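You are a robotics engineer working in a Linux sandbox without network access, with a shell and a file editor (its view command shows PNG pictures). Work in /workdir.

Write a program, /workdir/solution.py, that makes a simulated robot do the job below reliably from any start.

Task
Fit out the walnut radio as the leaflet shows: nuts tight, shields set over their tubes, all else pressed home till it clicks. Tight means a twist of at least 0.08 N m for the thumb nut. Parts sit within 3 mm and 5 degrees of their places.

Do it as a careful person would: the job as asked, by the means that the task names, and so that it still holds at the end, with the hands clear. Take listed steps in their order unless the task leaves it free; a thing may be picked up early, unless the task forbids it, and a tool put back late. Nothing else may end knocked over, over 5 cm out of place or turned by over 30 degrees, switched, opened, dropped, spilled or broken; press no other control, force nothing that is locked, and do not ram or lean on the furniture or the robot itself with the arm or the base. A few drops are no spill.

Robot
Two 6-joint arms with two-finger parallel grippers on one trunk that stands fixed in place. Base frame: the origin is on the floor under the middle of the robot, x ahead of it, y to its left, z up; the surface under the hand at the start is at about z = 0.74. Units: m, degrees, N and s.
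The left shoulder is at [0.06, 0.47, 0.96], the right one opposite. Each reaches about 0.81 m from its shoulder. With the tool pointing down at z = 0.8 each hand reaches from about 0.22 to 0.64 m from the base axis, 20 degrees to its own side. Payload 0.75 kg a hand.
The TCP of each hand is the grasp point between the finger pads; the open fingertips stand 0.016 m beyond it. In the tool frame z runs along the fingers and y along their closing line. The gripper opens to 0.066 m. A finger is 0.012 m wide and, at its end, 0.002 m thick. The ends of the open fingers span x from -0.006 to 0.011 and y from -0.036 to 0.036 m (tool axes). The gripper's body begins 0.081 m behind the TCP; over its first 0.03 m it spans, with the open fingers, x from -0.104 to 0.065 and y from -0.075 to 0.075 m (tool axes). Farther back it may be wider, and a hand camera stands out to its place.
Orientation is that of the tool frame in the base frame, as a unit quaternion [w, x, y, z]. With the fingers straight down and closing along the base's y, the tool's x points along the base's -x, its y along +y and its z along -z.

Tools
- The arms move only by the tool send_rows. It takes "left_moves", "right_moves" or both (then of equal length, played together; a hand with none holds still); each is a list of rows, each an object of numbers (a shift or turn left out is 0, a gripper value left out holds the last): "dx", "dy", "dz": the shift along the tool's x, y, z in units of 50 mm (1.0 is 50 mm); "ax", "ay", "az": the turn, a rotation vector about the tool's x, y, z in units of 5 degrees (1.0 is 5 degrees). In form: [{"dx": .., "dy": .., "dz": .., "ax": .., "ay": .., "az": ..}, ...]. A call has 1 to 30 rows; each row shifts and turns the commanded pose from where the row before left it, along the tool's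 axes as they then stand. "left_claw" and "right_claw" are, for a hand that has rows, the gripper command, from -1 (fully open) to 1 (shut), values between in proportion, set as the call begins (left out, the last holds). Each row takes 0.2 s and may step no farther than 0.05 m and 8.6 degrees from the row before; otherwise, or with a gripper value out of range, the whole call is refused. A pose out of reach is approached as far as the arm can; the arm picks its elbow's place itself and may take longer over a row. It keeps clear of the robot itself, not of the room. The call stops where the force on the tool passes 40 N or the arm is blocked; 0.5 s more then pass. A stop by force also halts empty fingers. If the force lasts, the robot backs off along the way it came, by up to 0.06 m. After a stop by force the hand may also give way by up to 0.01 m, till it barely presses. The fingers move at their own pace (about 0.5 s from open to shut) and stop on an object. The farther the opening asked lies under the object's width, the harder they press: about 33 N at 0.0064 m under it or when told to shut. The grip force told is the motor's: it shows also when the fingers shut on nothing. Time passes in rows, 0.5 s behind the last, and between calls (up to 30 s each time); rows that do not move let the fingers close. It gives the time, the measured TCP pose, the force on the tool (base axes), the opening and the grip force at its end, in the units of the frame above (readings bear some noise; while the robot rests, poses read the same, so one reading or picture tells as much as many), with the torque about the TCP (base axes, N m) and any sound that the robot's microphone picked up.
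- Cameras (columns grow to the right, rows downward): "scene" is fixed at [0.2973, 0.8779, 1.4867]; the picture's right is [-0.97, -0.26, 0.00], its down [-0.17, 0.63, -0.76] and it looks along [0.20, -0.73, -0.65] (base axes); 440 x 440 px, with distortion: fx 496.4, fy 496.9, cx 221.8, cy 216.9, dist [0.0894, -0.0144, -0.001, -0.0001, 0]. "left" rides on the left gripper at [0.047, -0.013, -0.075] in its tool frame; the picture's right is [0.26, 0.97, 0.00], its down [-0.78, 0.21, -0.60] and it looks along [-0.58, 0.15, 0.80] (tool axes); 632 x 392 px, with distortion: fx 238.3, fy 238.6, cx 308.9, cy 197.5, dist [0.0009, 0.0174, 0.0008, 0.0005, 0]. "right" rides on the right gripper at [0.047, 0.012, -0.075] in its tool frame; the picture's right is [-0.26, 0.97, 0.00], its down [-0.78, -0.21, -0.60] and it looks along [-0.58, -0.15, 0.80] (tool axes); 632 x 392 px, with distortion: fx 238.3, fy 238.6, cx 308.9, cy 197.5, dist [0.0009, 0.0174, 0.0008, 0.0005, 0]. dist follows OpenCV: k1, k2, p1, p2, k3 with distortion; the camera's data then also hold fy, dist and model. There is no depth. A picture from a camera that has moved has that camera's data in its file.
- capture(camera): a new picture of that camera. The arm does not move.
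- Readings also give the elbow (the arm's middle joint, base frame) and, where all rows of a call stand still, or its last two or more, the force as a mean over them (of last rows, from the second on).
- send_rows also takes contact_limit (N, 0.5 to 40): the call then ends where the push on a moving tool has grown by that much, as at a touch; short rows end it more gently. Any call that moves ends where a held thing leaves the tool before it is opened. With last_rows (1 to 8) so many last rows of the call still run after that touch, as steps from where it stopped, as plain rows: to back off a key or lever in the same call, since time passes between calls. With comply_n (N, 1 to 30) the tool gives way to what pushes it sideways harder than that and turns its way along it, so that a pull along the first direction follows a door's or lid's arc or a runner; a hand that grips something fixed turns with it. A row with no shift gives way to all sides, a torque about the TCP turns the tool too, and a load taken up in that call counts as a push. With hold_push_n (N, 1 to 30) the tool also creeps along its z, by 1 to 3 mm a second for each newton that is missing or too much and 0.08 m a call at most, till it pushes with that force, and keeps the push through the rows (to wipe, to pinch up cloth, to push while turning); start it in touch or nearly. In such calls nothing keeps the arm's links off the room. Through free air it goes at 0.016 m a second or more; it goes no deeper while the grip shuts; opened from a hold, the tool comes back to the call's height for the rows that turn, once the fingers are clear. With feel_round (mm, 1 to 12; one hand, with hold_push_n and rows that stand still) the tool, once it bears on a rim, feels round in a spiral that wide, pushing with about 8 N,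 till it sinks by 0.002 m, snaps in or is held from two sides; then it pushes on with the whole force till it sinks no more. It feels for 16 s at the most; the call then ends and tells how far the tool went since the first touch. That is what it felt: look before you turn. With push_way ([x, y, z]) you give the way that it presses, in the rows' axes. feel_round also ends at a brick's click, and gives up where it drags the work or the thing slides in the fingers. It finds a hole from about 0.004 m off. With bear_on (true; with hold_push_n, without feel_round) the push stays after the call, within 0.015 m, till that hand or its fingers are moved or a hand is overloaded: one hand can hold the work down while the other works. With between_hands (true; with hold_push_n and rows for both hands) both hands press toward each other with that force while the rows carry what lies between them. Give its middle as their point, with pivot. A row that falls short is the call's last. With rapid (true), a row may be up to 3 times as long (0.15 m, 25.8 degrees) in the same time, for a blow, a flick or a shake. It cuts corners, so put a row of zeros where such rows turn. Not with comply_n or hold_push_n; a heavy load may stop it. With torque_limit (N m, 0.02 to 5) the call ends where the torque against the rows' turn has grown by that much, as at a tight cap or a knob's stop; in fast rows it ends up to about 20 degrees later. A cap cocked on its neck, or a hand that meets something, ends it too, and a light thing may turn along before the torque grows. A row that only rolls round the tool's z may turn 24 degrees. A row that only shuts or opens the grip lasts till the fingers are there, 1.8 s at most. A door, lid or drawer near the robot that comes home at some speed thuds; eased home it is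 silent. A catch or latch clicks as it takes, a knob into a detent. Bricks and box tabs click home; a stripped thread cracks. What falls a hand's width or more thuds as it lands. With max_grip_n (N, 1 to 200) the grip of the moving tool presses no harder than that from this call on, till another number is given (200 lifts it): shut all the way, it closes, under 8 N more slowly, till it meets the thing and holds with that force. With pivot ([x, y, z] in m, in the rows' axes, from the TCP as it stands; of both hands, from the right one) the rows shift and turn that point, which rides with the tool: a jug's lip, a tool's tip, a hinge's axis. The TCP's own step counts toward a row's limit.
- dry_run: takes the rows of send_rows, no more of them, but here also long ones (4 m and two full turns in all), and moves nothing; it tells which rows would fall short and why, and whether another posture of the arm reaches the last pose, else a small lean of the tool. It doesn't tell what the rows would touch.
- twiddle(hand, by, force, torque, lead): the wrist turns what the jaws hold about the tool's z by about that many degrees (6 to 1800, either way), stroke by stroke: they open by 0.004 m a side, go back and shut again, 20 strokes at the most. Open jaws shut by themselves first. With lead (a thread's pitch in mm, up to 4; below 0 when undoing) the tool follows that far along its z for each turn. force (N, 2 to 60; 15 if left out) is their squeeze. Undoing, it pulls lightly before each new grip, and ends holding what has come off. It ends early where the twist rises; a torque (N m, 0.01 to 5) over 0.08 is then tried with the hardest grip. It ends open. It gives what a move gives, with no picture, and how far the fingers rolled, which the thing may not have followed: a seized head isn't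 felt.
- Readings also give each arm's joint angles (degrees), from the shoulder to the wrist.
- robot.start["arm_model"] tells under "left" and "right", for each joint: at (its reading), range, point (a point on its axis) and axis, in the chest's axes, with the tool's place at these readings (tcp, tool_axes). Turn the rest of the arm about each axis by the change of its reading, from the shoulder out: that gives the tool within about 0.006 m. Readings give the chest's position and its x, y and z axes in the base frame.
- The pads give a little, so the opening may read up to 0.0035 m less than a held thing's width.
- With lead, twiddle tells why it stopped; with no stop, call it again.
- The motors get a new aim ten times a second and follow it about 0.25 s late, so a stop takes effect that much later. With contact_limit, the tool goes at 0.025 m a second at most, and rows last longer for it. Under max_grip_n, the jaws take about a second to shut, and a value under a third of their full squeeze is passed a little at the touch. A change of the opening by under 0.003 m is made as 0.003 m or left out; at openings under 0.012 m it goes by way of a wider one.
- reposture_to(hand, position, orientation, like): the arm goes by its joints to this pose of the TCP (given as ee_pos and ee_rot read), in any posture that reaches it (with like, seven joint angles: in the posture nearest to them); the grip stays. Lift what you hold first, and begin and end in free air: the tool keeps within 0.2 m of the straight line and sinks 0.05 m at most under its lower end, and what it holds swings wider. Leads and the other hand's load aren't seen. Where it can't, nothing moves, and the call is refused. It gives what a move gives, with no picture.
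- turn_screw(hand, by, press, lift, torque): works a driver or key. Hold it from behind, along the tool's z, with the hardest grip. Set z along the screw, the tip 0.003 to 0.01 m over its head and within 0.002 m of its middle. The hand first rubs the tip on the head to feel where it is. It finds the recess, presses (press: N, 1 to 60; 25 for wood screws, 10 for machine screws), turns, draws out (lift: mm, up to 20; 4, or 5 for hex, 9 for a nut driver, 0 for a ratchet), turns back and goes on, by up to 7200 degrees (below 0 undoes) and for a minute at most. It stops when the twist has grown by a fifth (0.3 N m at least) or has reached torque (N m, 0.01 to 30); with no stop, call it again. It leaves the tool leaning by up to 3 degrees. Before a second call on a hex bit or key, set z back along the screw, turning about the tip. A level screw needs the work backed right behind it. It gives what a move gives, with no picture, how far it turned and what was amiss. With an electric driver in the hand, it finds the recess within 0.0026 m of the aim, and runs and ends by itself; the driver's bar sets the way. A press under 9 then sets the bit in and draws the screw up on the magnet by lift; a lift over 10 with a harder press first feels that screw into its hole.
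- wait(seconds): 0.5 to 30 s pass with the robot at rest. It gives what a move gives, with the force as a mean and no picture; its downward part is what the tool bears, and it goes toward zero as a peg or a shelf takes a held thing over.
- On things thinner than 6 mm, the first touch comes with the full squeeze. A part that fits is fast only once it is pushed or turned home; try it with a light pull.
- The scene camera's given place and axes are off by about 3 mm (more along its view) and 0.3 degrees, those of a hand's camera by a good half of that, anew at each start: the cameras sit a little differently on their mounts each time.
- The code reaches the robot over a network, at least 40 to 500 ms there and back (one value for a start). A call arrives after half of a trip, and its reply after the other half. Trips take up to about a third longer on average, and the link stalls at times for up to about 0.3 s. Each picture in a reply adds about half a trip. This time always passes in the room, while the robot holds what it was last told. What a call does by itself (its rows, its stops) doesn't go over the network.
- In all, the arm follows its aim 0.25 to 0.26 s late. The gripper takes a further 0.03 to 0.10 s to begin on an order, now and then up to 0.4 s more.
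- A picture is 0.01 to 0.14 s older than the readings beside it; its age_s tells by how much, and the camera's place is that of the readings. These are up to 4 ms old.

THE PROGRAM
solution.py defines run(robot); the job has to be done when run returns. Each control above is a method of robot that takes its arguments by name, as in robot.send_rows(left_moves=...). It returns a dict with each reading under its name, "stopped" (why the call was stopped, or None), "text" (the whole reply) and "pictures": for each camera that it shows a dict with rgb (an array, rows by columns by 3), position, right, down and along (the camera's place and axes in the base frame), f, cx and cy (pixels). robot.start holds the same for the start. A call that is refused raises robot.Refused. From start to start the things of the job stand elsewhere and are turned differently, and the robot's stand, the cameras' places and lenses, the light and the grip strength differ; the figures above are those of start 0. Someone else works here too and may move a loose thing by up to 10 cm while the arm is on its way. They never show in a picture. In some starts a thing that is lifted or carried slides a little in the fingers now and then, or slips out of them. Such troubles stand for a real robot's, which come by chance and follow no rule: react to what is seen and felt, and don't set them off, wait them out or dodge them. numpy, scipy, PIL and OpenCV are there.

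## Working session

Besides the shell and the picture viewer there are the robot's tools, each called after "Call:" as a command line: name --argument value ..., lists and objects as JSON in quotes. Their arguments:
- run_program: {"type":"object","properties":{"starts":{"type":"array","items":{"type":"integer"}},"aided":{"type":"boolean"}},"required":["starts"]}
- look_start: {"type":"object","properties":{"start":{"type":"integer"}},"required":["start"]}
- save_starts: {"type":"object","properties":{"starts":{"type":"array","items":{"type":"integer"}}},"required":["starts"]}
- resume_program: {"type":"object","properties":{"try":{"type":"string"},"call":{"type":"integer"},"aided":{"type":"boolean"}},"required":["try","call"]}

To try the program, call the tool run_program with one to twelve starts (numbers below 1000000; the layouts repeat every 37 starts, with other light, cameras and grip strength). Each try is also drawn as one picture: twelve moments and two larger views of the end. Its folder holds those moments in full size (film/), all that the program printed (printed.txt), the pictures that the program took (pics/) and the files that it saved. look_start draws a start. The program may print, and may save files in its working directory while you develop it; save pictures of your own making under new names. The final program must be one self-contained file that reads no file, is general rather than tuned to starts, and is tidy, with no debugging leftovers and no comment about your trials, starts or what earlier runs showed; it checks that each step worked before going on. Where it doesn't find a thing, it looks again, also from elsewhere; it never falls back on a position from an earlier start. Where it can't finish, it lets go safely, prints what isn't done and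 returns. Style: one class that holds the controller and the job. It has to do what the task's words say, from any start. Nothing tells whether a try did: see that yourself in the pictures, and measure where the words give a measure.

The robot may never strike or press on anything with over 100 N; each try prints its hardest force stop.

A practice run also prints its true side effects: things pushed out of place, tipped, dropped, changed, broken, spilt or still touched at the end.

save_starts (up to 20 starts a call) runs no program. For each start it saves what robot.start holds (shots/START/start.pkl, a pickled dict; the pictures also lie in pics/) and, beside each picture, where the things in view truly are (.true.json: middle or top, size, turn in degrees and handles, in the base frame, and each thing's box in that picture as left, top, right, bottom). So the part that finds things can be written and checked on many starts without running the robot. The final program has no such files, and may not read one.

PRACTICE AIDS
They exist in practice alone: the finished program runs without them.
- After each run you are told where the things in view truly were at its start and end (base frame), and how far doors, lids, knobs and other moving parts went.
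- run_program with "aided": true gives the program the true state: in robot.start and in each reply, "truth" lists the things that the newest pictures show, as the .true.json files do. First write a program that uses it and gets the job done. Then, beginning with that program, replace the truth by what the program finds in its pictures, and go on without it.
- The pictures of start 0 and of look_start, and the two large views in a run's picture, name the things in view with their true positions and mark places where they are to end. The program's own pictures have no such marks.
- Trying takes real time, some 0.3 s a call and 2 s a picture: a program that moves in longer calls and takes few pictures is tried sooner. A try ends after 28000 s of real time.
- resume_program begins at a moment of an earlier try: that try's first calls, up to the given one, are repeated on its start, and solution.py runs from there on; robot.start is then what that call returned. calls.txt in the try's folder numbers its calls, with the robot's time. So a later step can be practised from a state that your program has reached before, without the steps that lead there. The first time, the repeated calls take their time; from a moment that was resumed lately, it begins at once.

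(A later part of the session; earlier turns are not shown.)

```bash
cd /workdir; cat src/a_head.py src/b_geo.py src/c_xkinds.py src/d_cls.py
```

```text
"""Fits out the walnut radio in the order of its leaflet.

Each arm is calibrated against the radio's panel with its own camera. Every part is found
on the table, measured again in the fingers, steered over its place and pressed or screwed
home, and is looked at once more before the next one is fetched.
"""
from functools import lru_cache
from itertools import product
from types import SimpleNamespace as Record

import cv2
import numpy as np
from scipy.spatial.transform import Rotation

HANDS = ("left", "right")
MM, DEG = 1e-3, np.pi / 180
UP = np.array([0.0, 0.0, 1.0])
TABLE, PANEL = 0.740, 0.800

# The arm: link lengths, the limits that plans keep to, and its soft joints. A joint's command
# leads its reading by its sag, give or take its play; the sag grows with the wrist's reach.
UPPER_ARM, FOREARM, HAND = np.hypot(0.3, 0.06), 0.3, 0.2
ELBOW_OFFSET = np.arctan2(0.06, 0.3)
JOINT_LOW = np.array([-120, -60, 22, -130, 14, -165]) * DEG
JOINT_HIGH = np.array([120, 66, 155, 130, 118, 165]) * DEG
SAG = np.array([0, -0.1, -0.4, 0, -0.1, 0]) * DEG
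SAG_PER_REACH = np.array([0, -2.2, 0, 0, 0, 0]) * DEG
PLAY = np.array([0.17, 0.6, 0.25, 0.15, 0.15, 0.1]) * DEG
SAG_LEARNING = np.array([0.5, 0.5, 0.4, 0.15, 0.25, 0.15])
STIFFNESS = np.array([100, 275, 245, 100, 115, 100])
CAMERA_MOUNT = {"left": ((47.3, -12.7, -75.5), (-31.19, -23.92, 72.4)),
                "right": ((47.1, 12.7, -75.6), (-25.64, -33.38, 100.8))}
# Spread of one arm's errors: six joint offsets, the base's shift, the camera's shift and turn.
ARM_SPREAD = np.r_[np.array([0.5, 0.7, 0.8, 2.5, 2.0, 4.0]) * DEG, [3 * MM] * 3,
                   np.array([1.1, 1.1, 2.0]) * MM, [0.2 * DEG] * 3]
VIEW_SPREAD = np.r_[[0.3 * MM] * 3, [0.07 * DEG] * 3]

# Two convex pieces of a finger in the tool frame (mm), y counted outward from its pad.
FINGER = (np.array([[6.5, 0, 16], [-2, 0, 16], [8, 1.5, 16], [-11, 0, -41], [-12.5, 0, -44], [20, 23, -37],
                    [0, 11, -40]]) * MM,
          np.array([[25, 5.5, -49], [28, 28, -49], [11.5, 3.5, -25], [18, 25.5, -34.5], [-28, 6, -44],
                    [-20, 26, -60], [-16.5, 7.5, -76.5], [17.5, 27, -71.5]]) * MM)
# Its edges as the camera sees them: from, to, outward side, number of points.
FINGER_EDGES = (((-2, 0.1, 14.6), (-9.1, 1.9, -6.6), (-1, -1, 0), 14), ((8.8, 2.4, 14.4), (14.4, 13.5, -12), (1, 1, 1), 14),
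                ((1.2, 0, 16.2), (4.8, 0, 16.2), (0, -1, 1), 4))
# The rest of the hand as boxes (mm): palm, wrist, camera and the block opposite the camera.
HAND_BOXES = (((-32, -55, -150), (32, 55, -100)), ((-35, -35, -235), (35, 35, -150)),
              ((30, -28, -100), (65, 28, -66)), ((-106, -27, -135), (-32, 27, -81)))
FULL_OPENING = 0.066
PAD = np.array([2.5, 0, 10]) * MM

# The panel (mm): x runs from its front to its back, y to the left, z up from its face.
PANEL_FRONT, PANEL_BACK, PANEL_SIDE = -104.5, 106.2, 159.6
CABINET = np.array([109, 164]) * MM
STUDS = ((-2, -88), (-2, -138))
TUBE_SOCKETS = ((68, 122), (68, 60), (68, -2), (68, -64))
COIL_CUPS = {"red": (2, 92), "green": (2, 30), "yellow": (2, -32)}
DIAL_SHAFTS = ((-64, 115), (-64, 40))
KNOB_SHAFTS = ((-64, -45), (-64, -110))
DRIVER_CUP = (68, -125)
# A nut's turns from the top of its thread, its twist when tight (N m) and a grip (N) that slips before it strips.
NUT_TURNS, NUT_TWIST, NUT_GRIP = 6, 0.14, 26
# Where a part is aimed at each try (mm): along the hand's heading, which its camera judges worst, and across.
RETRY_OFFSETS = ((0, 0), (0, 0), (-1.2, 0), (1.2, 0), (0, 1), (0, -1), (-2.2, 0.5), (2.2, -0.5), (-1.2, -1.2), (1.2, 1.2))
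# Poses to look from, as for the left hand: place, tilt, swing and roll. Those for the panel count from its middle.
RADIO_SPOTS = ((0.40, 0.14, 1.02), (0.34, 0.05, 1.04), (0.45, 0.25, 1.02))
PANEL_SPOTS = (((-0.02, 0.03, 0.16), 25, 0), ((-0.04, 0, 0.15), 20, 45), ((0, 0.1, 0.15), 10, -25),
               ((-0.08, 0.06, 0.11), 20, 10), ((-0.05, 0.05, 0.18), 25, 10, 30))
TABLE_SPOTS = (((0.40, 0.54, 0.98), -10, -30), ((0.36, 0.42, 0.98), -10, 0), ((0.40, 0.30, 1.04), -10, 0),
               ((0.52, 0.30, 1.04), 0, -30), ((0.44, 0.24, 1.04), -10, 0), ((0.36, 0.18, 1.04), -10, 60))
# Colour weights whose sum falls from the inside of an edge to its outside.
GREY, WOOD = np.ones(3) / 3, np.array([-1, 0, 0.5])
TINTS = {"red": np.array([1, -0.5, -0.2]), "green": np.array([-0.5, 1, 0]), "yellow": np.array([0.6, 0.6, -0.6])}
STEP, RIDGE, CONTRAST = range(3)


# ---------------------------------------------------------------- poses and the arm

def turn(vector):
    return cv2.Rodrigues(np.asarray(vector, float))[0]


def turn_of(rotation):
    return Rotation.from_matrix(rotation).as_rotvec()


def pose(position=(0, 0, 0), rotation=np.eye(3)):
    frame = np.eye(4)
    frame[:3, :3], frame[:3, 3] = rotation, position
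    return frame


def inverse(frame):
    return pose(-frame[:3, 3] @ frame[:3, :3], frame[:3, :3].T)


def carry(frame, points):
    return np.asarray(points) @ frame[:3, :3].T + frame[:3, 3]


def nudged(frame, twist):
    """The frame after a shift and a turn given in its own axes."""
    return frame @ pose(twist[:3], turn(twist[3:]))


def twist_between(a, b):
    step = inverse(a) @ b
    return np.r_[step[:3, 3], turn_of(step[:3, :3])]


def shifted(frame, shift):
    return pose(frame[:3, 3] + shift, frame[:3, :3])


def unit(vectors):
    return vectors / (np.linalg.norm(vectors, axis=-1, keepdims=True) + 1e-12)


def about_z(angle):
    c, s = np.cos(angle), np.sin(angle)
    return np.array([[c, -s, 0], [s, c, 0], [0, 0, 1.0]])


def about_y(angle):
    c, s = np.cos(angle), np.sin(angle)
    return np.array([[c, 0, s], [0, 1.0, 0], [-s, 0, c]])


def yaw_of(frame):
    return np.arctan2(frame[1, 0], frame[0, 0])


def attitude(yaw, tilt):
    """Tool axes with a level closing line, the fingers leaning from straight down toward yaw."""
    return about_z(yaw) @ about_y(np.pi - tilt)


def grid(*ranges):
    """All points of a grid; each range is half its extent and its pitch, or 0."""
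    axes = [np.arange(-round(r[0] / r[1]), round(r[0] / r[1]) + 1) * r[1] if r else [0.0] for r in ranges]
    return np.stack(np.meshgrid(*axes, indexing="ij"), -1).reshape(-1, len(ranges))


TABLE_TILES = grid((0.252, 0.042), (0.546, 0.042), 0) + (0.54, 0.04, TABLE)
TILE_SHIFTS = grid((0.021, 0.003), (0.021, 0.003), 0)


def forward(shoulder, q):
    """The tool's pose at these joint angles, with each joint's origin and axis."""
    waist = about_z(q[0])
    elbow = shoulder + waist @ about_y(q[1] + ELBOW_OFFSET)[:, 2] * UPPER_ARM
    forearm = waist @ about_y(q[1] + q[2]) @ about_z(q[3])
    wrist = elbow + forearm[:, 2] * FOREARM
    tool = forearm @ about_y(q[4]) @ about_z(q[5])
    origins = np.array([shoulder, shoulder, elbow, wrist, wrist, wrist])
    axes = np.array([UP, waist[:, 1], waist[:, 1], forearm[:, 2], forearm[:, 1], tool[:, 2]])
    return pose(wrist + tool[:, 2] * HAND, tool), origins, axes


def joints_for(shoulder, tool):
    wrist = tool[:3, 3] - HAND * tool[:3, 2] - shoulder
    bend = np.arccos(np.clip((wrist @ wrist - UPPER_ARM ** 2 - FOREARM ** 2) / (2 * UPPER_ARM * FOREARM), -1, 1))
    waist = np.arctan2(wrist[1], wrist[0])
    lean = (np.arctan2(np.hypot(wrist[0], wrist[1]), wrist[2])
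            - np.arctan2(FOREARM * np.sin(bend), UPPER_ARM + FOREARM * np.cos(bend)))
    rest = (about_z(waist) @ about_y(lean + bend)).T @ tool[:3, :3]
    return np.array([waist, lean - ELBOW_OFFSET, bend + ELBOW_OFFSET, np.arctan2(rest[1, 2], rest[0, 2]),
                     np.arccos(np.clip(rest[2, 2], -1, 1)), np.arctan2(rest[2, 1], -rest[2, 0])])



def kind(stations, tint, grip, width, entry, rest, home=0.5, above=0, stand=0):
    """A sort of part, with its tint as tints_of gives it. In mm: where it is gripped and how wide it
    is there; how high above the panel its foot meets its place, comes to rest and sits when home;
    how high it must start from to pass over something; how high above the table it is laid out."""
    shape = make_shape(stations)
    return Record(shape=shape, bent=shape.middle[0] > 5 * MM, tint=np.array(tint), grip=grip * MM, width=width * MM,
                  entry=entry * MM, rest=rest * MM, home=home * MM, above=max(above, entry) * MM, stand=stand * MM)


def coil(tint):
    return kind([(15.7, 0, 1), (15.7, 17.9, 0), (16.7, 17.9, 1), (16.7, 54.5, 1), (15.7, 54.5, 0), (15.7, 57.3, 0),
                 (17.5, 57.3, 1), (17.5, 60.9, 0), (16.5, 62, 0), (12.2, 62, 1)], tint, grip=44, width=33.4, entry=10.8, rest=2)


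HORN_BEND = [(12.4 + 6 * t, 87.5 + 38.2 * np.sin(t * np.pi / 2), 0, 38.2 * (1 - np.cos(t * np.pi / 2)), 90 * t)
             for t in np.linspace(0, 1, 9)]
HORN_BELL = [(18.4 + 38.5 * (0.25 * t + 0.75 * t ** 3.27), 125.7, t == 1, 38.2 + 62.8 * t, 90)
             for t in np.linspace(0, 1, 8)[1:]]
KINDS = {
    "nut": kind([(9.5, 0, 1), (9.5, 14, 1), (2.6, 14, 1)], (-0.9, 0.22, -0.67),
                grip=8.5, width=18.8, entry=20, rest=13, home=8.4),
    "tube": kind([(14.5, 0, 1), (14.5, 30, 1), (12.8, 30, 0), (14.4, 38, 0), (16.5, 48, 0), (18.2, 58, 0), (18.9, 64, 0),
                  (18.6, 70, 1), (17.2, 75, 0), (14.8, 80, 0), (10.3, 84, 0), (3, 86.7, 0), (1.5, 90, 0)], (-0.8, 0.03, 0.08),
                 grip=62, width=36, entry=15.3, rest=2, stand=6),
    "shield": kind([(23.8, 0, 1), (23.8, 95.8, 1), (20.9, 100, 1), (6.8, 100, 1)], (-0.2, 0, 0.04),
                   grip=78, width=47.6, entry=15.3, rest=0, above=90),
    "red coil": coil((-0.75, 1, 0.07)),
    "green coil": coil((-0.8, -0.78, -0.42)),
    "yellow coil": coil((-0.4, 0.16, -1.05)),
    "dial": kind([(27, 0, 1), (27, 2.1, 0), (15, 9.6, 0), (15, 21.6, 1), (13.5, 23.1, 0), (6, 24, 0)], (-1.2, 0, 0.15),
                 grip=18, width=29, entry=12, rest=2.5, home=1),
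    "knob": kind([(13.1, 0, 1), (13.1, 21.9, 1), (11.5, 23, 0), (6, 24, 0)], (-0.75, 0.42, -0.26),
                 grip=13, width=26, entry=12, rest=2.5, home=1),
    "driver": kind([(23.9, 0, 1), (23.9, 25, 0), (22.5, 26.7, 1), (14.1, 26.7, 0), (14.1, 45.8, 0), (13.8, 46.1, 1),
                    (10.9, 46.1, 1)], (-0.25, 0, 0.09), grip=37, width=27.6, entry=9.1, rest=2),
    "horn": kind([(9, 0, 1), (9, 17.8, 0), (12.2, 17.8, 1), (12.2, 24, 1), (9.2, 24, 1)] + HORN_BEND + HORN_BELL,
                 (-1.1, 0, 0.12), grip=42, width=20.6, entry=46, rest=30.5, home=28.3, stand=6),
}
# The leaflet's steps. Neighbours are fitted in the order that leaves the hand most room.
STEPS = ([("nut", at) for at in STUDS] + [("tube", at) for at in TUBE_SOCKETS[::-1]]
         + [("shield", at) for at in TUBE_SOCKETS[1::-1]]
         + [(colour + " coil", COIL_CUPS[colour]) for colour in ("yellow", "green", "red")]
         + [("dial", at) for at in DIAL_SHAFTS] + [("knob", at) for at in KNOB_SHAFTS]
         + [("driver", DRIVER_CUP), ("horn", DRIVER_CUP)])


def retreat(kind, tool):
    """The shift that takes the open fingers off a part: over its top, or back from under a bend."""
    return -0.05 * tool[:3, 2] if kind.bent else (kind.shape.height - kind.grip + 0.025) * UP


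@lru_cache(None)
def hand_points(opening):
    """Points all over the hand in the tool frame; the first 12 lie on the fingertips."""
    tip = np.linspace(FINGER[0][:2], FINGER[0][[2, 1]] + (0, 0, -0.012), 3).reshape(-1, 3)
    linkage = np.array([(x, y, z) for x in (-28, 28) for y in (10, 42) for z in (-81, -105)]) * MM
    pieces = [np.linspace(piece[:, None], piece[None], 6).reshape(-1, 3) for piece in FINGER + (linkage,)]
    finger = np.unique(np.round(np.vstack(pieces) / (4 * MM)), axis=0) * 4 * MM
    finger = finger[finger[:, 2] < 0]
    points = [(piece + (0, opening / 2, 0)) * (1, side, 1) for piece in (tip, finger) for side in (1, -1)]
    for low, high in HAND_BOXES:
        box = np.stack(np.meshgrid(*[np.linspace(a, b, (b - a) // 16 + 2) for a, b in zip(low, high)]), -1).reshape(-1, 3)
        points.append(box[((box == low) | (box == high)).any(1)] * MM)
    return np.vstack(points)


class RadioFitter:
    """Controls both arms and does the job. One hand works at a time while the other is parked.

    A step that doesn't work out raises RuntimeError, and the part is then tried afresh.
    """

    def __init__(self, robot):
        self.robot = robot
        self.state = robot.start
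        chest = np.array(self.state["chest position"]).round(3)
        self.shoulder = {h: chest + self.state["arm_model"][h]["point"][1] for h in HANDS}
        self.mount = {h: pose(np.array(at) * MM, turn(np.array(by) * DEG)) for h, (at, by) in CAMERA_MOUNT.items()}
        self.joints = {h: self.read_joints(h) for h in HANDS}
        self.aim = {h: None for h in HANDS}
        self.sag = {h: SAG.copy() for h in HANDS}
        # One filter holds both arms' errors and, last, the radio's x, y and yaw.
        self.belief = np.zeros(33)
        self.doubt = np.diag(np.r_[ARM_SPREAD, ARM_SPREAD, 0, 0, 0] ** 2)
        self.panel_edges, self.cups = panel_model()
        self.hand = HANDS[0]
        self.parts = []
        self.boards = []
        self.load = None
        self.sounds = []
        self.done = 0

    # ------------------------------------------------------------ where the arms are

    def read_joints(self, hand):
        w, x, y, z = self.state[hand + "_ee_rot"]
        tool = pose(self.state[hand + "_ee_pos"], Rotation.from_quat([x, y, z, w]).as_matrix())
        return joints_for(self.shoulder[hand], tool)

    def errors(self, hand, belief=None):
        belief = self.belief if belief is None else belief
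        return belief[:15] if hand == "left" else belief[15:30]

    def tool_at(self, hand, joints, belief=None):
        """Where the tool truly is at these joint readings."""
        errors = self.errors(hand, belief)
        return shifted(forward(self.shoulder[hand], joints + errors[:6])[0], errors[6:9])

    def tool(self):
        return self.tool_at(self.hand, self.joints[self.hand])

    def lens(self, hand, belief=None):
        """The camera's true pose in the tool frame."""
        return nudged(self.mount[hand], self.errors(hand, belief)[9:])

    def readings_for(self, hand, tool):
        errors = self.errors(hand)
        return joints_for(self.shoulder[hand], shifted(tool, -errors[6:9])) - errors[:6]

    def reaches(self, hand, tool):
        joints = self.readings_for(hand, tool)
        return (joints > JOINT_LOW).all() and (joints < JOINT_HIGH).all()

    def bearing(self, hand, point):
        x, y = point[:2] - self.shoulder[hand][:2]
        return np.arctan2(y, x)

    def opening(self):
        return self.state[self.hand + "_gripper_width"]

    def radio(self, belief=None):
        x, y, yaw = (self.belief if belief is None else belief)[30:]
        return pose((x, y, PANEL), about_z(yaw))

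    def place(self, at, height):
        """The point at this height over a place on the panel, which is given in mm."""
        return carry(self.radio(), (at[0] * MM, at[1] * MM, height))

    # ------------------------------------------------------------ moving

    def note(self, reply):
        self.state = reply
        self.joints = {h: self.read_joints(h) for h in HANDS}
        self.sounds.append(reply.get("heard", ""))

    def resting_lead(self, joints):
        reach = UPPER_ARM * np.sin(joints[1] + ELBOW_OFFSET) + FOREARM * np.sin(joints[1] + joints[2])
        return self.sag[self.hand] + SAG_PER_REACH * reach

    def anchor(self):
        """Gives the arm its commanded pose outright, as rows can only step on from the last one."""
        joints = self.joints[self.hand]
        aim = self.aim[self.hand] = forward(self.shoulder[self.hand], joints + self.resting_lead(joints))[0]
        x, y, z, w = Rotation.from_matrix(aim[:3, :3]).as_quat().tolist()
        self.note(self.robot.reposture_to(hand=self.hand, position=aim[:3, 3].tolist(), orientation=[w, x, y, z]))

    def command(self, aims, **options):
        """Sends the commanded pose through these poses; returns why a call stopped, if one did."""
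        rows, last = [], self.aim[self.hand]
        for aim in aims:
            twist = twist_between(last, aim)
            count = int(max(np.linalg.norm(twist[:3]) / 0.048, np.linalg.norm(twist[3:]) / (8.4 * DEG))) + 1
            for k in range(count):
                row = np.r_[twist[:3] @ turn(twist[3:] * k / count) / 0.05, twist[3:] / (5 * DEG)] / count
                rows.append(dict(zip(("dx", "dy", "dz", "ax", "ay", "az"), row.tolist())))
            last = aim
        for first in range(0, len(rows), 30):
            self.note(self.robot.send_rows(**{self.hand + "_moves": rows[first:first + 30]}, **options))
            stopped = self.state["stopped"]
            if stopped:
                self.anchor()
                return stopped
        self.aim[self.hand] = last
        return None

    def follow(self, way, push=0.0, pause=0, **options):
        """Moves through these joint readings, each command leading by the joints' sag and play.

        With push (N, or one for each) the commands also lead by what makes the pads bear straight down that hard.
        Without it they end in the middle of the play, so that the arm doesn't creep on.
        """
        shoulder, last = self.shoulder[self.hand], self.joints[self.hand]
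        play = np.clip(joints_for(shoulder, self.aim[self.hand]) - last - self.resting_lead(last), -PLAY, PLAY)
        aims = [self.aim[self.hand]] * pause
        for joints, force in zip(way, np.broadcast_to(push, len(way))):
            moving = np.abs(joints - last) > 0.04 * DEG
            play, last = np.where(moving, np.sign(joints - last) * PLAY, play), np.where(moving, joints, last)
            tool, origins, axes = forward(shoulder, joints + self.errors(self.hand)[:6])
            load = -force * np.cross(axes, carry(tool, PAD) - origins)[:, 2] / STIFFNESS
            resting = joints + self.resting_lead(joints) + load
            aims.append(forward(shoulder, resting + play)[0])
        aims += [aims[-1]] * 2 + [forward(shoulder, resting)[0]] * (0 if force else 2)
        return self.command(aims, **options)

    def line(self, start, end, step=0.03):
        """The joint readings along a straight move of the tool."""
        twist = twist_between(start, end)
        count = int(max(np.linalg.norm(twist[:3]) / step, np.linalg.norm(twist[3:]) / (6 * DEG))) + 1
        return [self.readings_for(self.hand, nudged(start, twist * k / count)) for k in range(1, count + 1)]

    def drive(self, way, **options):
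        """A move through free air. What the joints fall short by at its end is taken for sag."""
        stopped = self.follow(way, **options)
        if stopped:
            raise RuntimeError(stopped)
        self.sag[self.hand] += SAG_LEARNING * np.clip(way[-1] - self.joints[self.hand], -0.5 * DEG, 0.5 * DEG)

    def go(self, tool, step=0.03, **options):
        if not self.reaches(self.hand, tool):
            raise RuntimeError("it is out of reach")
        self.drive(self.line(self.tool(), tool, step), **options)

    def settle(self, tool, point, across, along, tries=6):
        """Corrects the tool's pose till a point of it lies this near its goal, level and in height."""
        for _ in range(tries):
            self.go(tool, 4 * MM)
            miss = carry(self.tool(), point) - carry(tool, point)
            if np.hypot(*miss[:2]) < across and abs(miss[2]) < along:
                break

    def jaws(self, opening):
        """The option of a call that sets the fingers to this opening."""
        return {self.hand + "_claw": float(np.clip(1 - 2 * opening / FULL_OPENING, -1, 1))}

    def grip(self, opening, **options):
        self.command([self.aim[self.hand]] * 3, **self.jaws(opening), **options)

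    # ------------------------------------------------------------ looking

    def look(self):
        return self.view_of(self.hand, self.robot.capture(camera=self.hand)["pictures"][self.hand], self.opening())

    def view_of(self, hand, shot, opening):
        axes = Rotation.from_matrix(np.array([shot["right"], shot["down"], shot["along"]]).T).as_matrix()
        tool = pose(shot["position"], axes) @ inverse(self.mount[hand])
        view = Record(hand=hand, joints=joints_for(self.shoulder[hand], tool), opening=opening,
                      image=cv2.GaussianBlur(shot["rgb"].astype(np.float32), (0, 0), 0.6),
                      focal=np.array([shot["f"], shot["fy"]]), centre=np.array([shot["cx"], shot["cy"]]),
                      dist=np.array(shot["dist"]), fingers=np.zeros(shot["rgb"].shape[:2], np.uint8))
        view.field = edge_field(view.image)
        for piece in FINGER:
            for side in (1, -1):
                corners = (piece + (0, opening / 2, 0)) * (1, side, 1)
                paint_hull(view, view.fingers, carry(inverse(self.lens(hand)), corners), 6)
        return view

    def camera(self, view, belief=None):
        return self.tool_at(view.hand, view.joints, belief) @ self.lens(view.hand, belief)

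    def cover(self, view, behind=None):
        """The pixels taken up by the fingers and the known parts, or by those in front of one part."""
        cover, to_camera = view.fingers.copy(), inverse(self.camera(view))
        frames = [to_camera @ (self.tool_at(view.hand, view.joints) @ part.held if part is self.load else part.frame)
                  for part in self.parts]
        ranges = [np.linalg.norm(carry(frame, (0, 0, part.kind.grip))) for part, frame in zip(self.parts, frames)]
        limit = min([np.inf] + [r for part, r in zip(self.parts, ranges) if part is behind])
        for part, frame, distance in zip(self.parts, frames, ranges):
            if distance < limit:
                paint_hull(view, cover, carry(frame, part.kind.shape.rims[::3, :3]), 2)
        return cover

    def learn(self, view, place, outline, cover, reaches, least, start=None):
        """Fits a model whose pose in the camera's frame follows from the filter's state. If the
        share of its edges that was found is at least this, the filter learns from it."""
        prior = place(self.belief)
        slopes = np.array([twist_between(prior, place(self.belief + step)) for step in np.eye(33) * 1e-5]).T / 1e-5
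        jitter = np.array([twist_between(prior, pose(s[:3], turn(s[3:])) @ prior) for s in np.diag(VIEW_SPREAD)])
        spread = slopes @ self.doubt @ slopes.T + jitter.T @ jitter
        fit = fit_edges(view, prior, spread, outline, cover, reaches, start)
        fit.good = fit.share > least and fit.count > 40
        if fit.good:
            gain = self.doubt @ slopes.T @ np.linalg.inv(spread)
            self.belief = self.belief + gain @ twist_between(prior, fit.frame)
            self.doubt = self.doubt - gain @ (spread - fit.spread) @ gain.T
            for part in self.parts:
                if part.seat is not None:
                    part.frame = self.radio() @ part.seat
        return fit

    def learn_panel(self, view, reaches=(5, 3, 2), start=None):
        def outline(eye):
            return self.panel_edges[~behind_cups(self.panel_edges[:, :3], eye, self.cups)]

        return self.learn(view, lambda belief: inverse(self.camera(view, belief)) @ self.radio(belief),
                          outline, self.cover(view), reaches, 0.55, start)

    def learn_fingers(self, view):
        return self.learn(view, lambda belief: inverse(self.lens(view.hand, belief)), lambda eye: finger_model(view.opening),
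                          np.zeros_like(view.fingers), (12, 10, 6, 4, 3, 2), 0.8)

    def spot_radio(self, view):
        """Searches a picture for the panel's pattern; returns its x, y and yaw."""
        pitch = 2
        x, y = np.mgrid[150:951:pitch, -500:601:pitch]
        points = carry(inverse(self.camera(view)), np.stack([x * MM, y * MM, np.full(x.shape, PANEL)], -1))
        seen = in_sight(view, points, view.fingers).astype(np.float32)
        top = blotches(sample(view.image, pixels(view, points)), seen)
        best = -np.inf, None
        for yaw in np.arange(-30, 31, 2.5) * DEG:
            pattern = panel_pattern(yaw, pitch)
            match = cv2.matchTemplate(top, blotches(pattern, np.ones(pattern.shape[:2], np.float32)), cv2.TM_CCORR)
            row, column = np.add(np.unravel_index(match.argmax(), match.shape), np.array(pattern.shape[:2]) // 2)
            if match.max() > best[0]:
                best = match.max(), np.array([x[row, column] * MM, y[row, column] * MM, yaw])
        return best[1]

    def acquire(self, view, forget):
        """Finds the panel anywhere in a picture; with forget, the radio's old place counts for nothing."""
        kept = self.belief.copy(), self.doubt.copy()
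        place = self.spot_radio(view)
        if forget:
            self.belief[30:] = place
            self.doubt[30:], self.doubt[:, 30:] = 0, 0
            self.doubt[30:, 30:] = np.diag([0.03, 0.03, 10 * DEG]) ** 2
        start = inverse(self.camera(view)) @ pose((place[0], place[1], PANEL), about_z(place[2]))
        fit = self.learn_panel(view, (12, 10, 8, 6, 4, 3, 2), start)
        if not fit.good:
            self.belief, self.doubt = kept
        return fit

    def follow_radio(self, view, drift=0.5):
        """Learns from a picture of the panel, which may have slid by about drift (mm) or been moved."""
        self.doubt[30:, 30:] += np.diag([MM, MM, 0.2 * DEG]) ** 2 * drift ** 2
        if not (self.learn_panel(view, (8, 5, 3, 2)).good or self.acquire(view, True).good):
            raise RuntimeError("the radio isn't where it was")

    def sight(self, view, part, guesses, shifts, spread):
        """Measures a part. Each guessed frame is tried with every shift (base axes); the fit then
        keeps to the best of them within this spread, given in the part's own axes."""
        camera, cover, shape = self.camera(view), self.cover(view, part), part.kind.shape
        field = masked_field(view, cover)
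        best = -np.inf, guesses[0]
        for guess in guesses:
            edges = outline_of(shape, carry(inverse(guess), camera[:3, 3]))
            fitting, seen = match_edges(view, field, inverse(camera) @ guess, edges, shifts @ camera[:3, :3])
            score = fitting / (seen + 15)
            if score.max() > best[0]:
                best = score.max(), shifted(guess, shifts[score.argmax()])
        fit = fit_edges(view, inverse(camera) @ best[1], np.diag(spread) ** 2, lambda eye: outline_of(shape, eye),
                        cover, (4, 3, 2, 2))
        fit.frame, fit.score = camera @ fit.frame, best[0]
        return fit
```

```bash
cd /workdir; cat src/g_job.py
```

```text
    # ------------------------------------------------------------ picking up and putting down

    def measure_standing(self, part, reach):
        """Looks for a part that stands within reach of where it is thought to be."""
        fit = self.sight(self.look(), part, [part.frame], grid((reach, MM), (reach, MM), (2 * MM, 2 * MM)),
                         [3 * MM, 3 * MM, 2 * MM, 0.3 * DEG, 0.3 * DEG, 5 * DEG if part.kind.bent and part.seat is None else 1e-4])
        if fit.share < 0.4:
            raise RuntimeError("it isn't where it was seen")
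        part.frame = fit.frame

    def measure_load(self, view, doubt=0.3, slide=6, swing=9, margin=0.15):
        """Measures how the load sits in the fingers, within this doubt (mm and degrees) of how it sat.
        If that fits the picture better by margin, it is taken to have slid or swung between them."""
        part, tool, pads = self.load, self.tool_at(view.hand, view.joints), pose(PAD)
        frame, spread = tool @ part.held, np.array([MM, MM, MM, DEG, DEG, DEG if part.kind.bent else 1e-4])
        guesses = [tool @ nudged(pads, (0, 0, 0, 0, angle, 0)) @ inverse(pads) @ part.held
                   for angle in grid((swing * DEG, 3 * DEG))[:, 0]]
        firm = self.sight(view, part, [frame], grid(0, 0, 0), doubt * spread)
        loose = self.sight(view, part, guesses, grid((slide * MM, MM), 0, (slide * MM, MM)) @ tool[:3, :3].T, 2 * spread)
        fit = loose if loose.share > firm.share + margin else firm
        if fit.share > 0.35:
            part.held = inverse(tool) @ fit.frame
        return fit

    def grasp(self, part, tilt, swing, rise=0.0):
        """Grips a standing part, looking at it twice on the way in. The tool leans more if the reach needs it."""
        kind = part.kind

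        def near(share):
            point = carry(part.frame, (kind.grip + rise) * UP)
            tools = [self.holding(self.hand, point, tilt + more, swing) for more in np.arange(0, 12) * DEG]
            tool = next((tool for tool in tools if self.reaches(self.hand, tool)), tools[0])
            return shifted(tool, share * retreat(kind, tool))

        self.travel(near(1), **self.jaws(kind.width + 0.016))
        self.measure_standing(part, 0.016)
        self.go(near(0.55), 0.01)
        self.measure_standing(part, 0.005)
        self.go(near(0.1), 0.006)
        self.settle(near(0), PAD, 1.3 * MM, 1.5 * MM)
        self.grip(0, max_grip_n=200)
        if abs(self.opening() - kind.width) > 4.5 * MM:
            raise RuntimeError("the fingers didn't close on it")
        held = inverse(self.tool()) @ part.frame
        part.held, self.load = shifted(held, (0, -carry(held, kind.grip * UP)[1], 0)), part

    def take(self, part, hold):
        self.use(hold.hand)
        self.grasp(part, hold.tilt, hold.swing, hold.rise)
        self.drive(self.line(self.tool(), shifted(self.tool(), 0.04 * UP), 0.008))
        self.measure_load(self.look(), 1.5)

    def load_hold(self, foot):
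        """The best way to stand the load on a point, as it now sits in the fingers."""
        x, _, z = self.load.held[:3, 2]
        return self.best_hold(self.hand, self.load.kind, foot, np.arctan2(-x, -z))

    def upright(self, axes, foot):
        """The tool's pose near these axes that holds the load upright with its foot at a point."""
        held = self.load.held
        axes = turn(np.cross(axes @ held[:3, 2], UP)) @ axes
        return pose(foot - axes @ held[:3, 3], axes)

    def let_go(self):
        """Takes the strain off the load, opens the fingers and lifts them clear."""
        part = self.load
        self.follow([self.joints[self.hand]], push=2)
        frame, self.load = self.tool() @ part.held, None
        part.frame = pose(frame[:3, 3], about_z(yaw_of(frame)))
        self.grip(part.kind.width + 0.014)
        self.drive(self.line(self.tool(), shifted(self.tool(), retreat(part.kind, self.tool())), 0.008))

    def set_down(self, spots):
        """Stands the load on the handiest of these points."""
        hold, spot = min(((self.load_hold(spot), spot) for spot in spots), key=lambda option: option[0].cost)
        self.travel(self.upright(hold.axes, spot + 0.03 * UP))
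        self.measure_load(self.look(), swing=24)
        self.go(self.upright(hold.axes, spot + 5 * MM * UP), 0.006)
        self.follow(self.line(self.tool(), self.upright(hold.axes, spot - 3 * MM * UP), 2 * MM), push=0.5)
        part = self.load
        self.let_go()
        part.frame[2, 3] = spot[2]

    # ------------------------------------------------------------ putting a part in its place

    def load_height(self):
        return carry(self.tool(), self.load.held[:3, 3])[2] - PANEL

    def lower(self, axes, at, offset):
        """Lowers the load into its place, with a wiggle if it catches; tells whether it went in.
        Held up, the soft arm pushes outward, so the aim draws back as it passes below the rim."""
        rim = self.place(at, self.load.kind.entry)
        frame = about_z(self.bearing(self.hand, rim)) * MM

        def over(depth, angle=0.0, wiggle=0.0):
            out, aside = 1.3 * wiggle * np.cos(angle) - 0.3 * max(depth - 0.5, 0), 2.5 * wiggle * np.sin(angle)
            return self.upright(axes, rim + frame @ (offset[0] + out, offset[1] + aside, -depth))

        self.settle(over(-2.5), self.load.held[:3, 3], 0.7 * MM, 2 * MM)
        for way in ([over(depth) for depth in (-1, 0.5, 2, 3.5, 5)],
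                    [over(6.5, angle, 1) for angle in np.linspace(np.pi, 5 * np.pi, 13)] + [over(6.5)]):
            self.follow([self.readings_for(self.hand, tool) for tool in way], push=0.1)
            if self.load_height() < self.load.kind.entry - 3.5 * MM:
                return True
        return False

    def set_in(self, at, tries):
        """Steers the load over its place and lowers it in. If it lands on the rim, it is lifted and tried again."""
        kind = self.load.kind
        axes = self.load_hold(self.place(at, kind.home)).axes

        def over(height):
            return self.upright(axes, self.place(at, height))

        self.travel(over(kind.above + 0.03))
        for height in sorted({kind.above + 0.014, kind.above + 0.006, kind.entry + 0.006}, reverse=True):
            view = self.look()
            self.measure_load(view)
            if not kind.bent:
                self.follow_radio(view)
            self.go(over(height), 0.006)
        for attempt, offset in enumerate(tries):
            view = self.look()
            self.measure_load(view, **(dict(swing=24, margin=0.05) if attempt else {}))
            self.learn_panel(view)
            if self.lower(axes, at, offset):
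                self.follow(self.line(self.tool(), over(kind.rest), 3 * MM), push=0.3)
                self.seat(self.load, at, kind.rest)
                return
            self.drive(self.line(self.tool(), over(kind.entry + 5 * MM), 4 * MM))
        self.drive(self.line(self.tool(), over(kind.above + 0.02), 0.008))
        raise RuntimeError("it won't go into its place")

    def bring(self, name, at, tries):
        """Fetches a part and sets it in its place, by way of the table if one hold won't do for both."""
        parts = [part for part in self.parts if part.name == name and part.seat is None]
        if not parts:
            raise RuntimeError("it isn't to be seen")
        goal = self.place(at, parts[0].kind.home)
        plan = self.plan_carry(parts, goal)
        if plan.cost > 12 and not parts[0].kind.bent:
            relay = self.plan_relay(parts, goal)
            if relay.cost + 3 < plan.cost:
                self.take(relay.part, relay.hold)
                self.set_down([relay.goal])
                plan = self.plan_carry([relay.part], goal)
        if plan.cost > 150:
            raise RuntimeError("no hand can bring it to its place")
        self.take(plan.part, plan.hold)
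        self.set_in(at, tries)
        return plan.part

    # ------------------------------------------------------------ making it fast

    def clicks_owed(self):
        """How many clicks the step at hand still lacks: its own, and one for each part that came out again."""
        return 1 + sum(sound.count("pop") - sound.count("snap") for sound in self.sounds)

    def press(self):
        """Presses the load down, harder each time, till it clicks, and eases off."""
        goal = self.readings_for(self.hand, shifted(self.tool(), -1.5 * MM * UP))
        for push in (8, 14, 20, 26, 32):
            self.follow([goal], push=push)
            if self.clicks_owed() < 1:
                break
        self.follow([self.joints[self.hand]] * 5, push=np.linspace(push, 3, 6)[1:])

    def arc(self, point, tilt, first, last):
        """The joint readings that swing the pads about the upright through a point."""
        swings = np.linspace(first, last, int(abs(last - first) / (7 * DEG)) + 2)[1:]
        return [self.readings_for(self.hand, self.holding(self.hand, point, tilt, swing)) for swing in swings]

    def swing_about(self, point):
        """How far the tool is now swung off the arm's plane through a point."""
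        x, y = self.tool()[:2, 1]
        return (np.arctan2(-x, y) - self.bearing(self.hand, point) + np.pi) % (2 * np.pi) - np.pi

    def screw(self, nut, at):
        """Turns a nut down stroke by stroke, till two strokes in a row are stopped by its twist."""
        height = nut.kind.home + 9 * MM
        hand, tilt, swing = self.plan_screwing(self.place(at, height))
        self.use(hand)

        def swung(last, **options):
            point = self.place(at, height)
            return self.follow(self.arc(point, tilt, self.swing_about(point), last), **options)

        self.travel(self.holding(hand, self.place(at, height + 0.03), tilt, 0), **self.jaws(0.03))
        self.follow_radio(self.look())
        self.go(self.holding(hand, self.place(at, height), tilt, 0), 0.006)
        stops = 0
        for stroke in range(int((NUT_TURNS + 3) * np.pi / swing)):
            swung(swing, pause=3, **self.jaws(0.03))
            if stroke % 3 == 0 or stops:
                self.follow_radio(self.look())
            stopped = swung(-swing, push=2, pause=5, max_grip_n=NUT_GRIP, torque_limit=NUT_TWIST, **self.jaws(0))
            stops = stops + 1 if stopped else 0
            if stops == 2:
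                break
        swung(0, pause=3, **self.jaws(0.03))
        self.go(self.holding(hand, self.place(at, height + 0.03), tilt, 0), 0.008)
        if stops < 2:
            raise RuntimeError("it doesn't get tight")

    def horn_angle(self, horn):
        """Looks at the horn from above; returns how far it has still to turn. It goes the long way
        round, which keeps its bell off the hand."""
        foot = horn.frame[:3, 3]
        point = foot - 0.17 * about_z(self.bearing(self.hand, foot))[:, 0]
        self.travel(self.holding(self.hand, np.r_[point[:2], 1.07], 10 * DEG, 0), **self.jaws(FULL_OPENING))
        view = self.look()
        self.learn_panel(view, (8, 5, 3, 2))
        guesses = [pose(horn.frame[:3, 3], about_z(yaw_of(horn.frame) + yaw)) for yaw in grid((30 * DEG, 2 * DEG))[:, 0]]
        fit = self.sight(view, horn, guesses, grid((2 * MM, MM), (2 * MM, MM), 0), [MM, MM, MM, 0.5 * DEG, 0.5 * DEG, 3 * DEG])
        if fit.share < 0.4:
            raise RuntimeError("it isn't where it was put")
        self.seat(horn, DRIVER_CUP, horn.kind.rest, yaw_of(fit.frame))
        return (np.pi - yaw_of(horn.seat) + 1) % (2 * np.pi) - 1

    def turn_horn(self, horn):
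        """Turns the horn in its socket till its bell faces the front, and presses it home."""
        for _ in range(7):
            angle = self.horn_angle(horn)
            if abs(angle) < 3 * DEG and self.clicks_owed() < 1:
                return
            tilt, first, last = self.plan_stroke(horn, angle)
            self.grasp(horn, tilt, first)
            self.follow(self.arc(carry(self.tool(), PAD), tilt, first, last), push=1.5)
            if abs(angle) < 15 * DEG:
                self.press()
            self.let_go()
            self.seat(horn, DRIVER_CUP, horn.kind.rest, yaw_of(horn.frame))
        raise RuntimeError("it won't turn and click")

    def seat(self, part, at, height, yaw=0.0):
        """Notes that a part stands in its place, and so moves with the radio."""
        part.seat = pose((at[0] * MM, at[1] * MM, height), about_z(yaw - yaw_of(self.radio())))
        part.frame = self.radio() @ part.seat

    def fasten(self, part, at):
        clicks = part.name not in ("nut", "shield")
        if clicks and not part.kind.bent:
            self.press()
        self.let_go()
        self.seat(part, at, part.kind.rest, yaw_of(part.frame))
        if part.name == "nut":
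            self.screw(part, at)
        if part.kind.bent:
            self.turn_horn(part)
        if clicks and self.clicks_owed() > 0:
            raise RuntimeError("it didn't click")
        self.seat(part, at, part.kind.home, yaw_of(part.frame))

    # ------------------------------------------------------------ the job

    def recover(self):
        """Frees the hand after a step that went wrong, and looks at the table afresh."""
        if self.load and abs(self.opening() - self.load.kind.width) > 5 * MM:
            self.load = None
        if self.load and self.load.seat is None:
            self.set_down(self.free_spots(self.load.kind))
        elif self.load:
            self.let_go()
        self.find_radio(forget=True)
        self.survey()

    def fit(self, name, at):
        self.sounds.clear()
        for attempt in range(4):
            try:
                self.fasten(self.bring(name, at, np.roll(RETRY_OFFSETS, -3 * attempt, 0)[:4]), at)
                return
            except RuntimeError as trouble:
                self.trouble(trouble)
                self.recover()
        raise RuntimeError("it didn't work")

    def prepare(self):
        for self.hand in HANDS[::-1]:
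            self.anchor()
        for self.hand in HANDS[::-1]:
            self.go(self.facing((0.33, 0.45, 1.05), 10))
        for hand in HANDS:
            self.use(hand)
            self.calibrate()
        self.survey()
```

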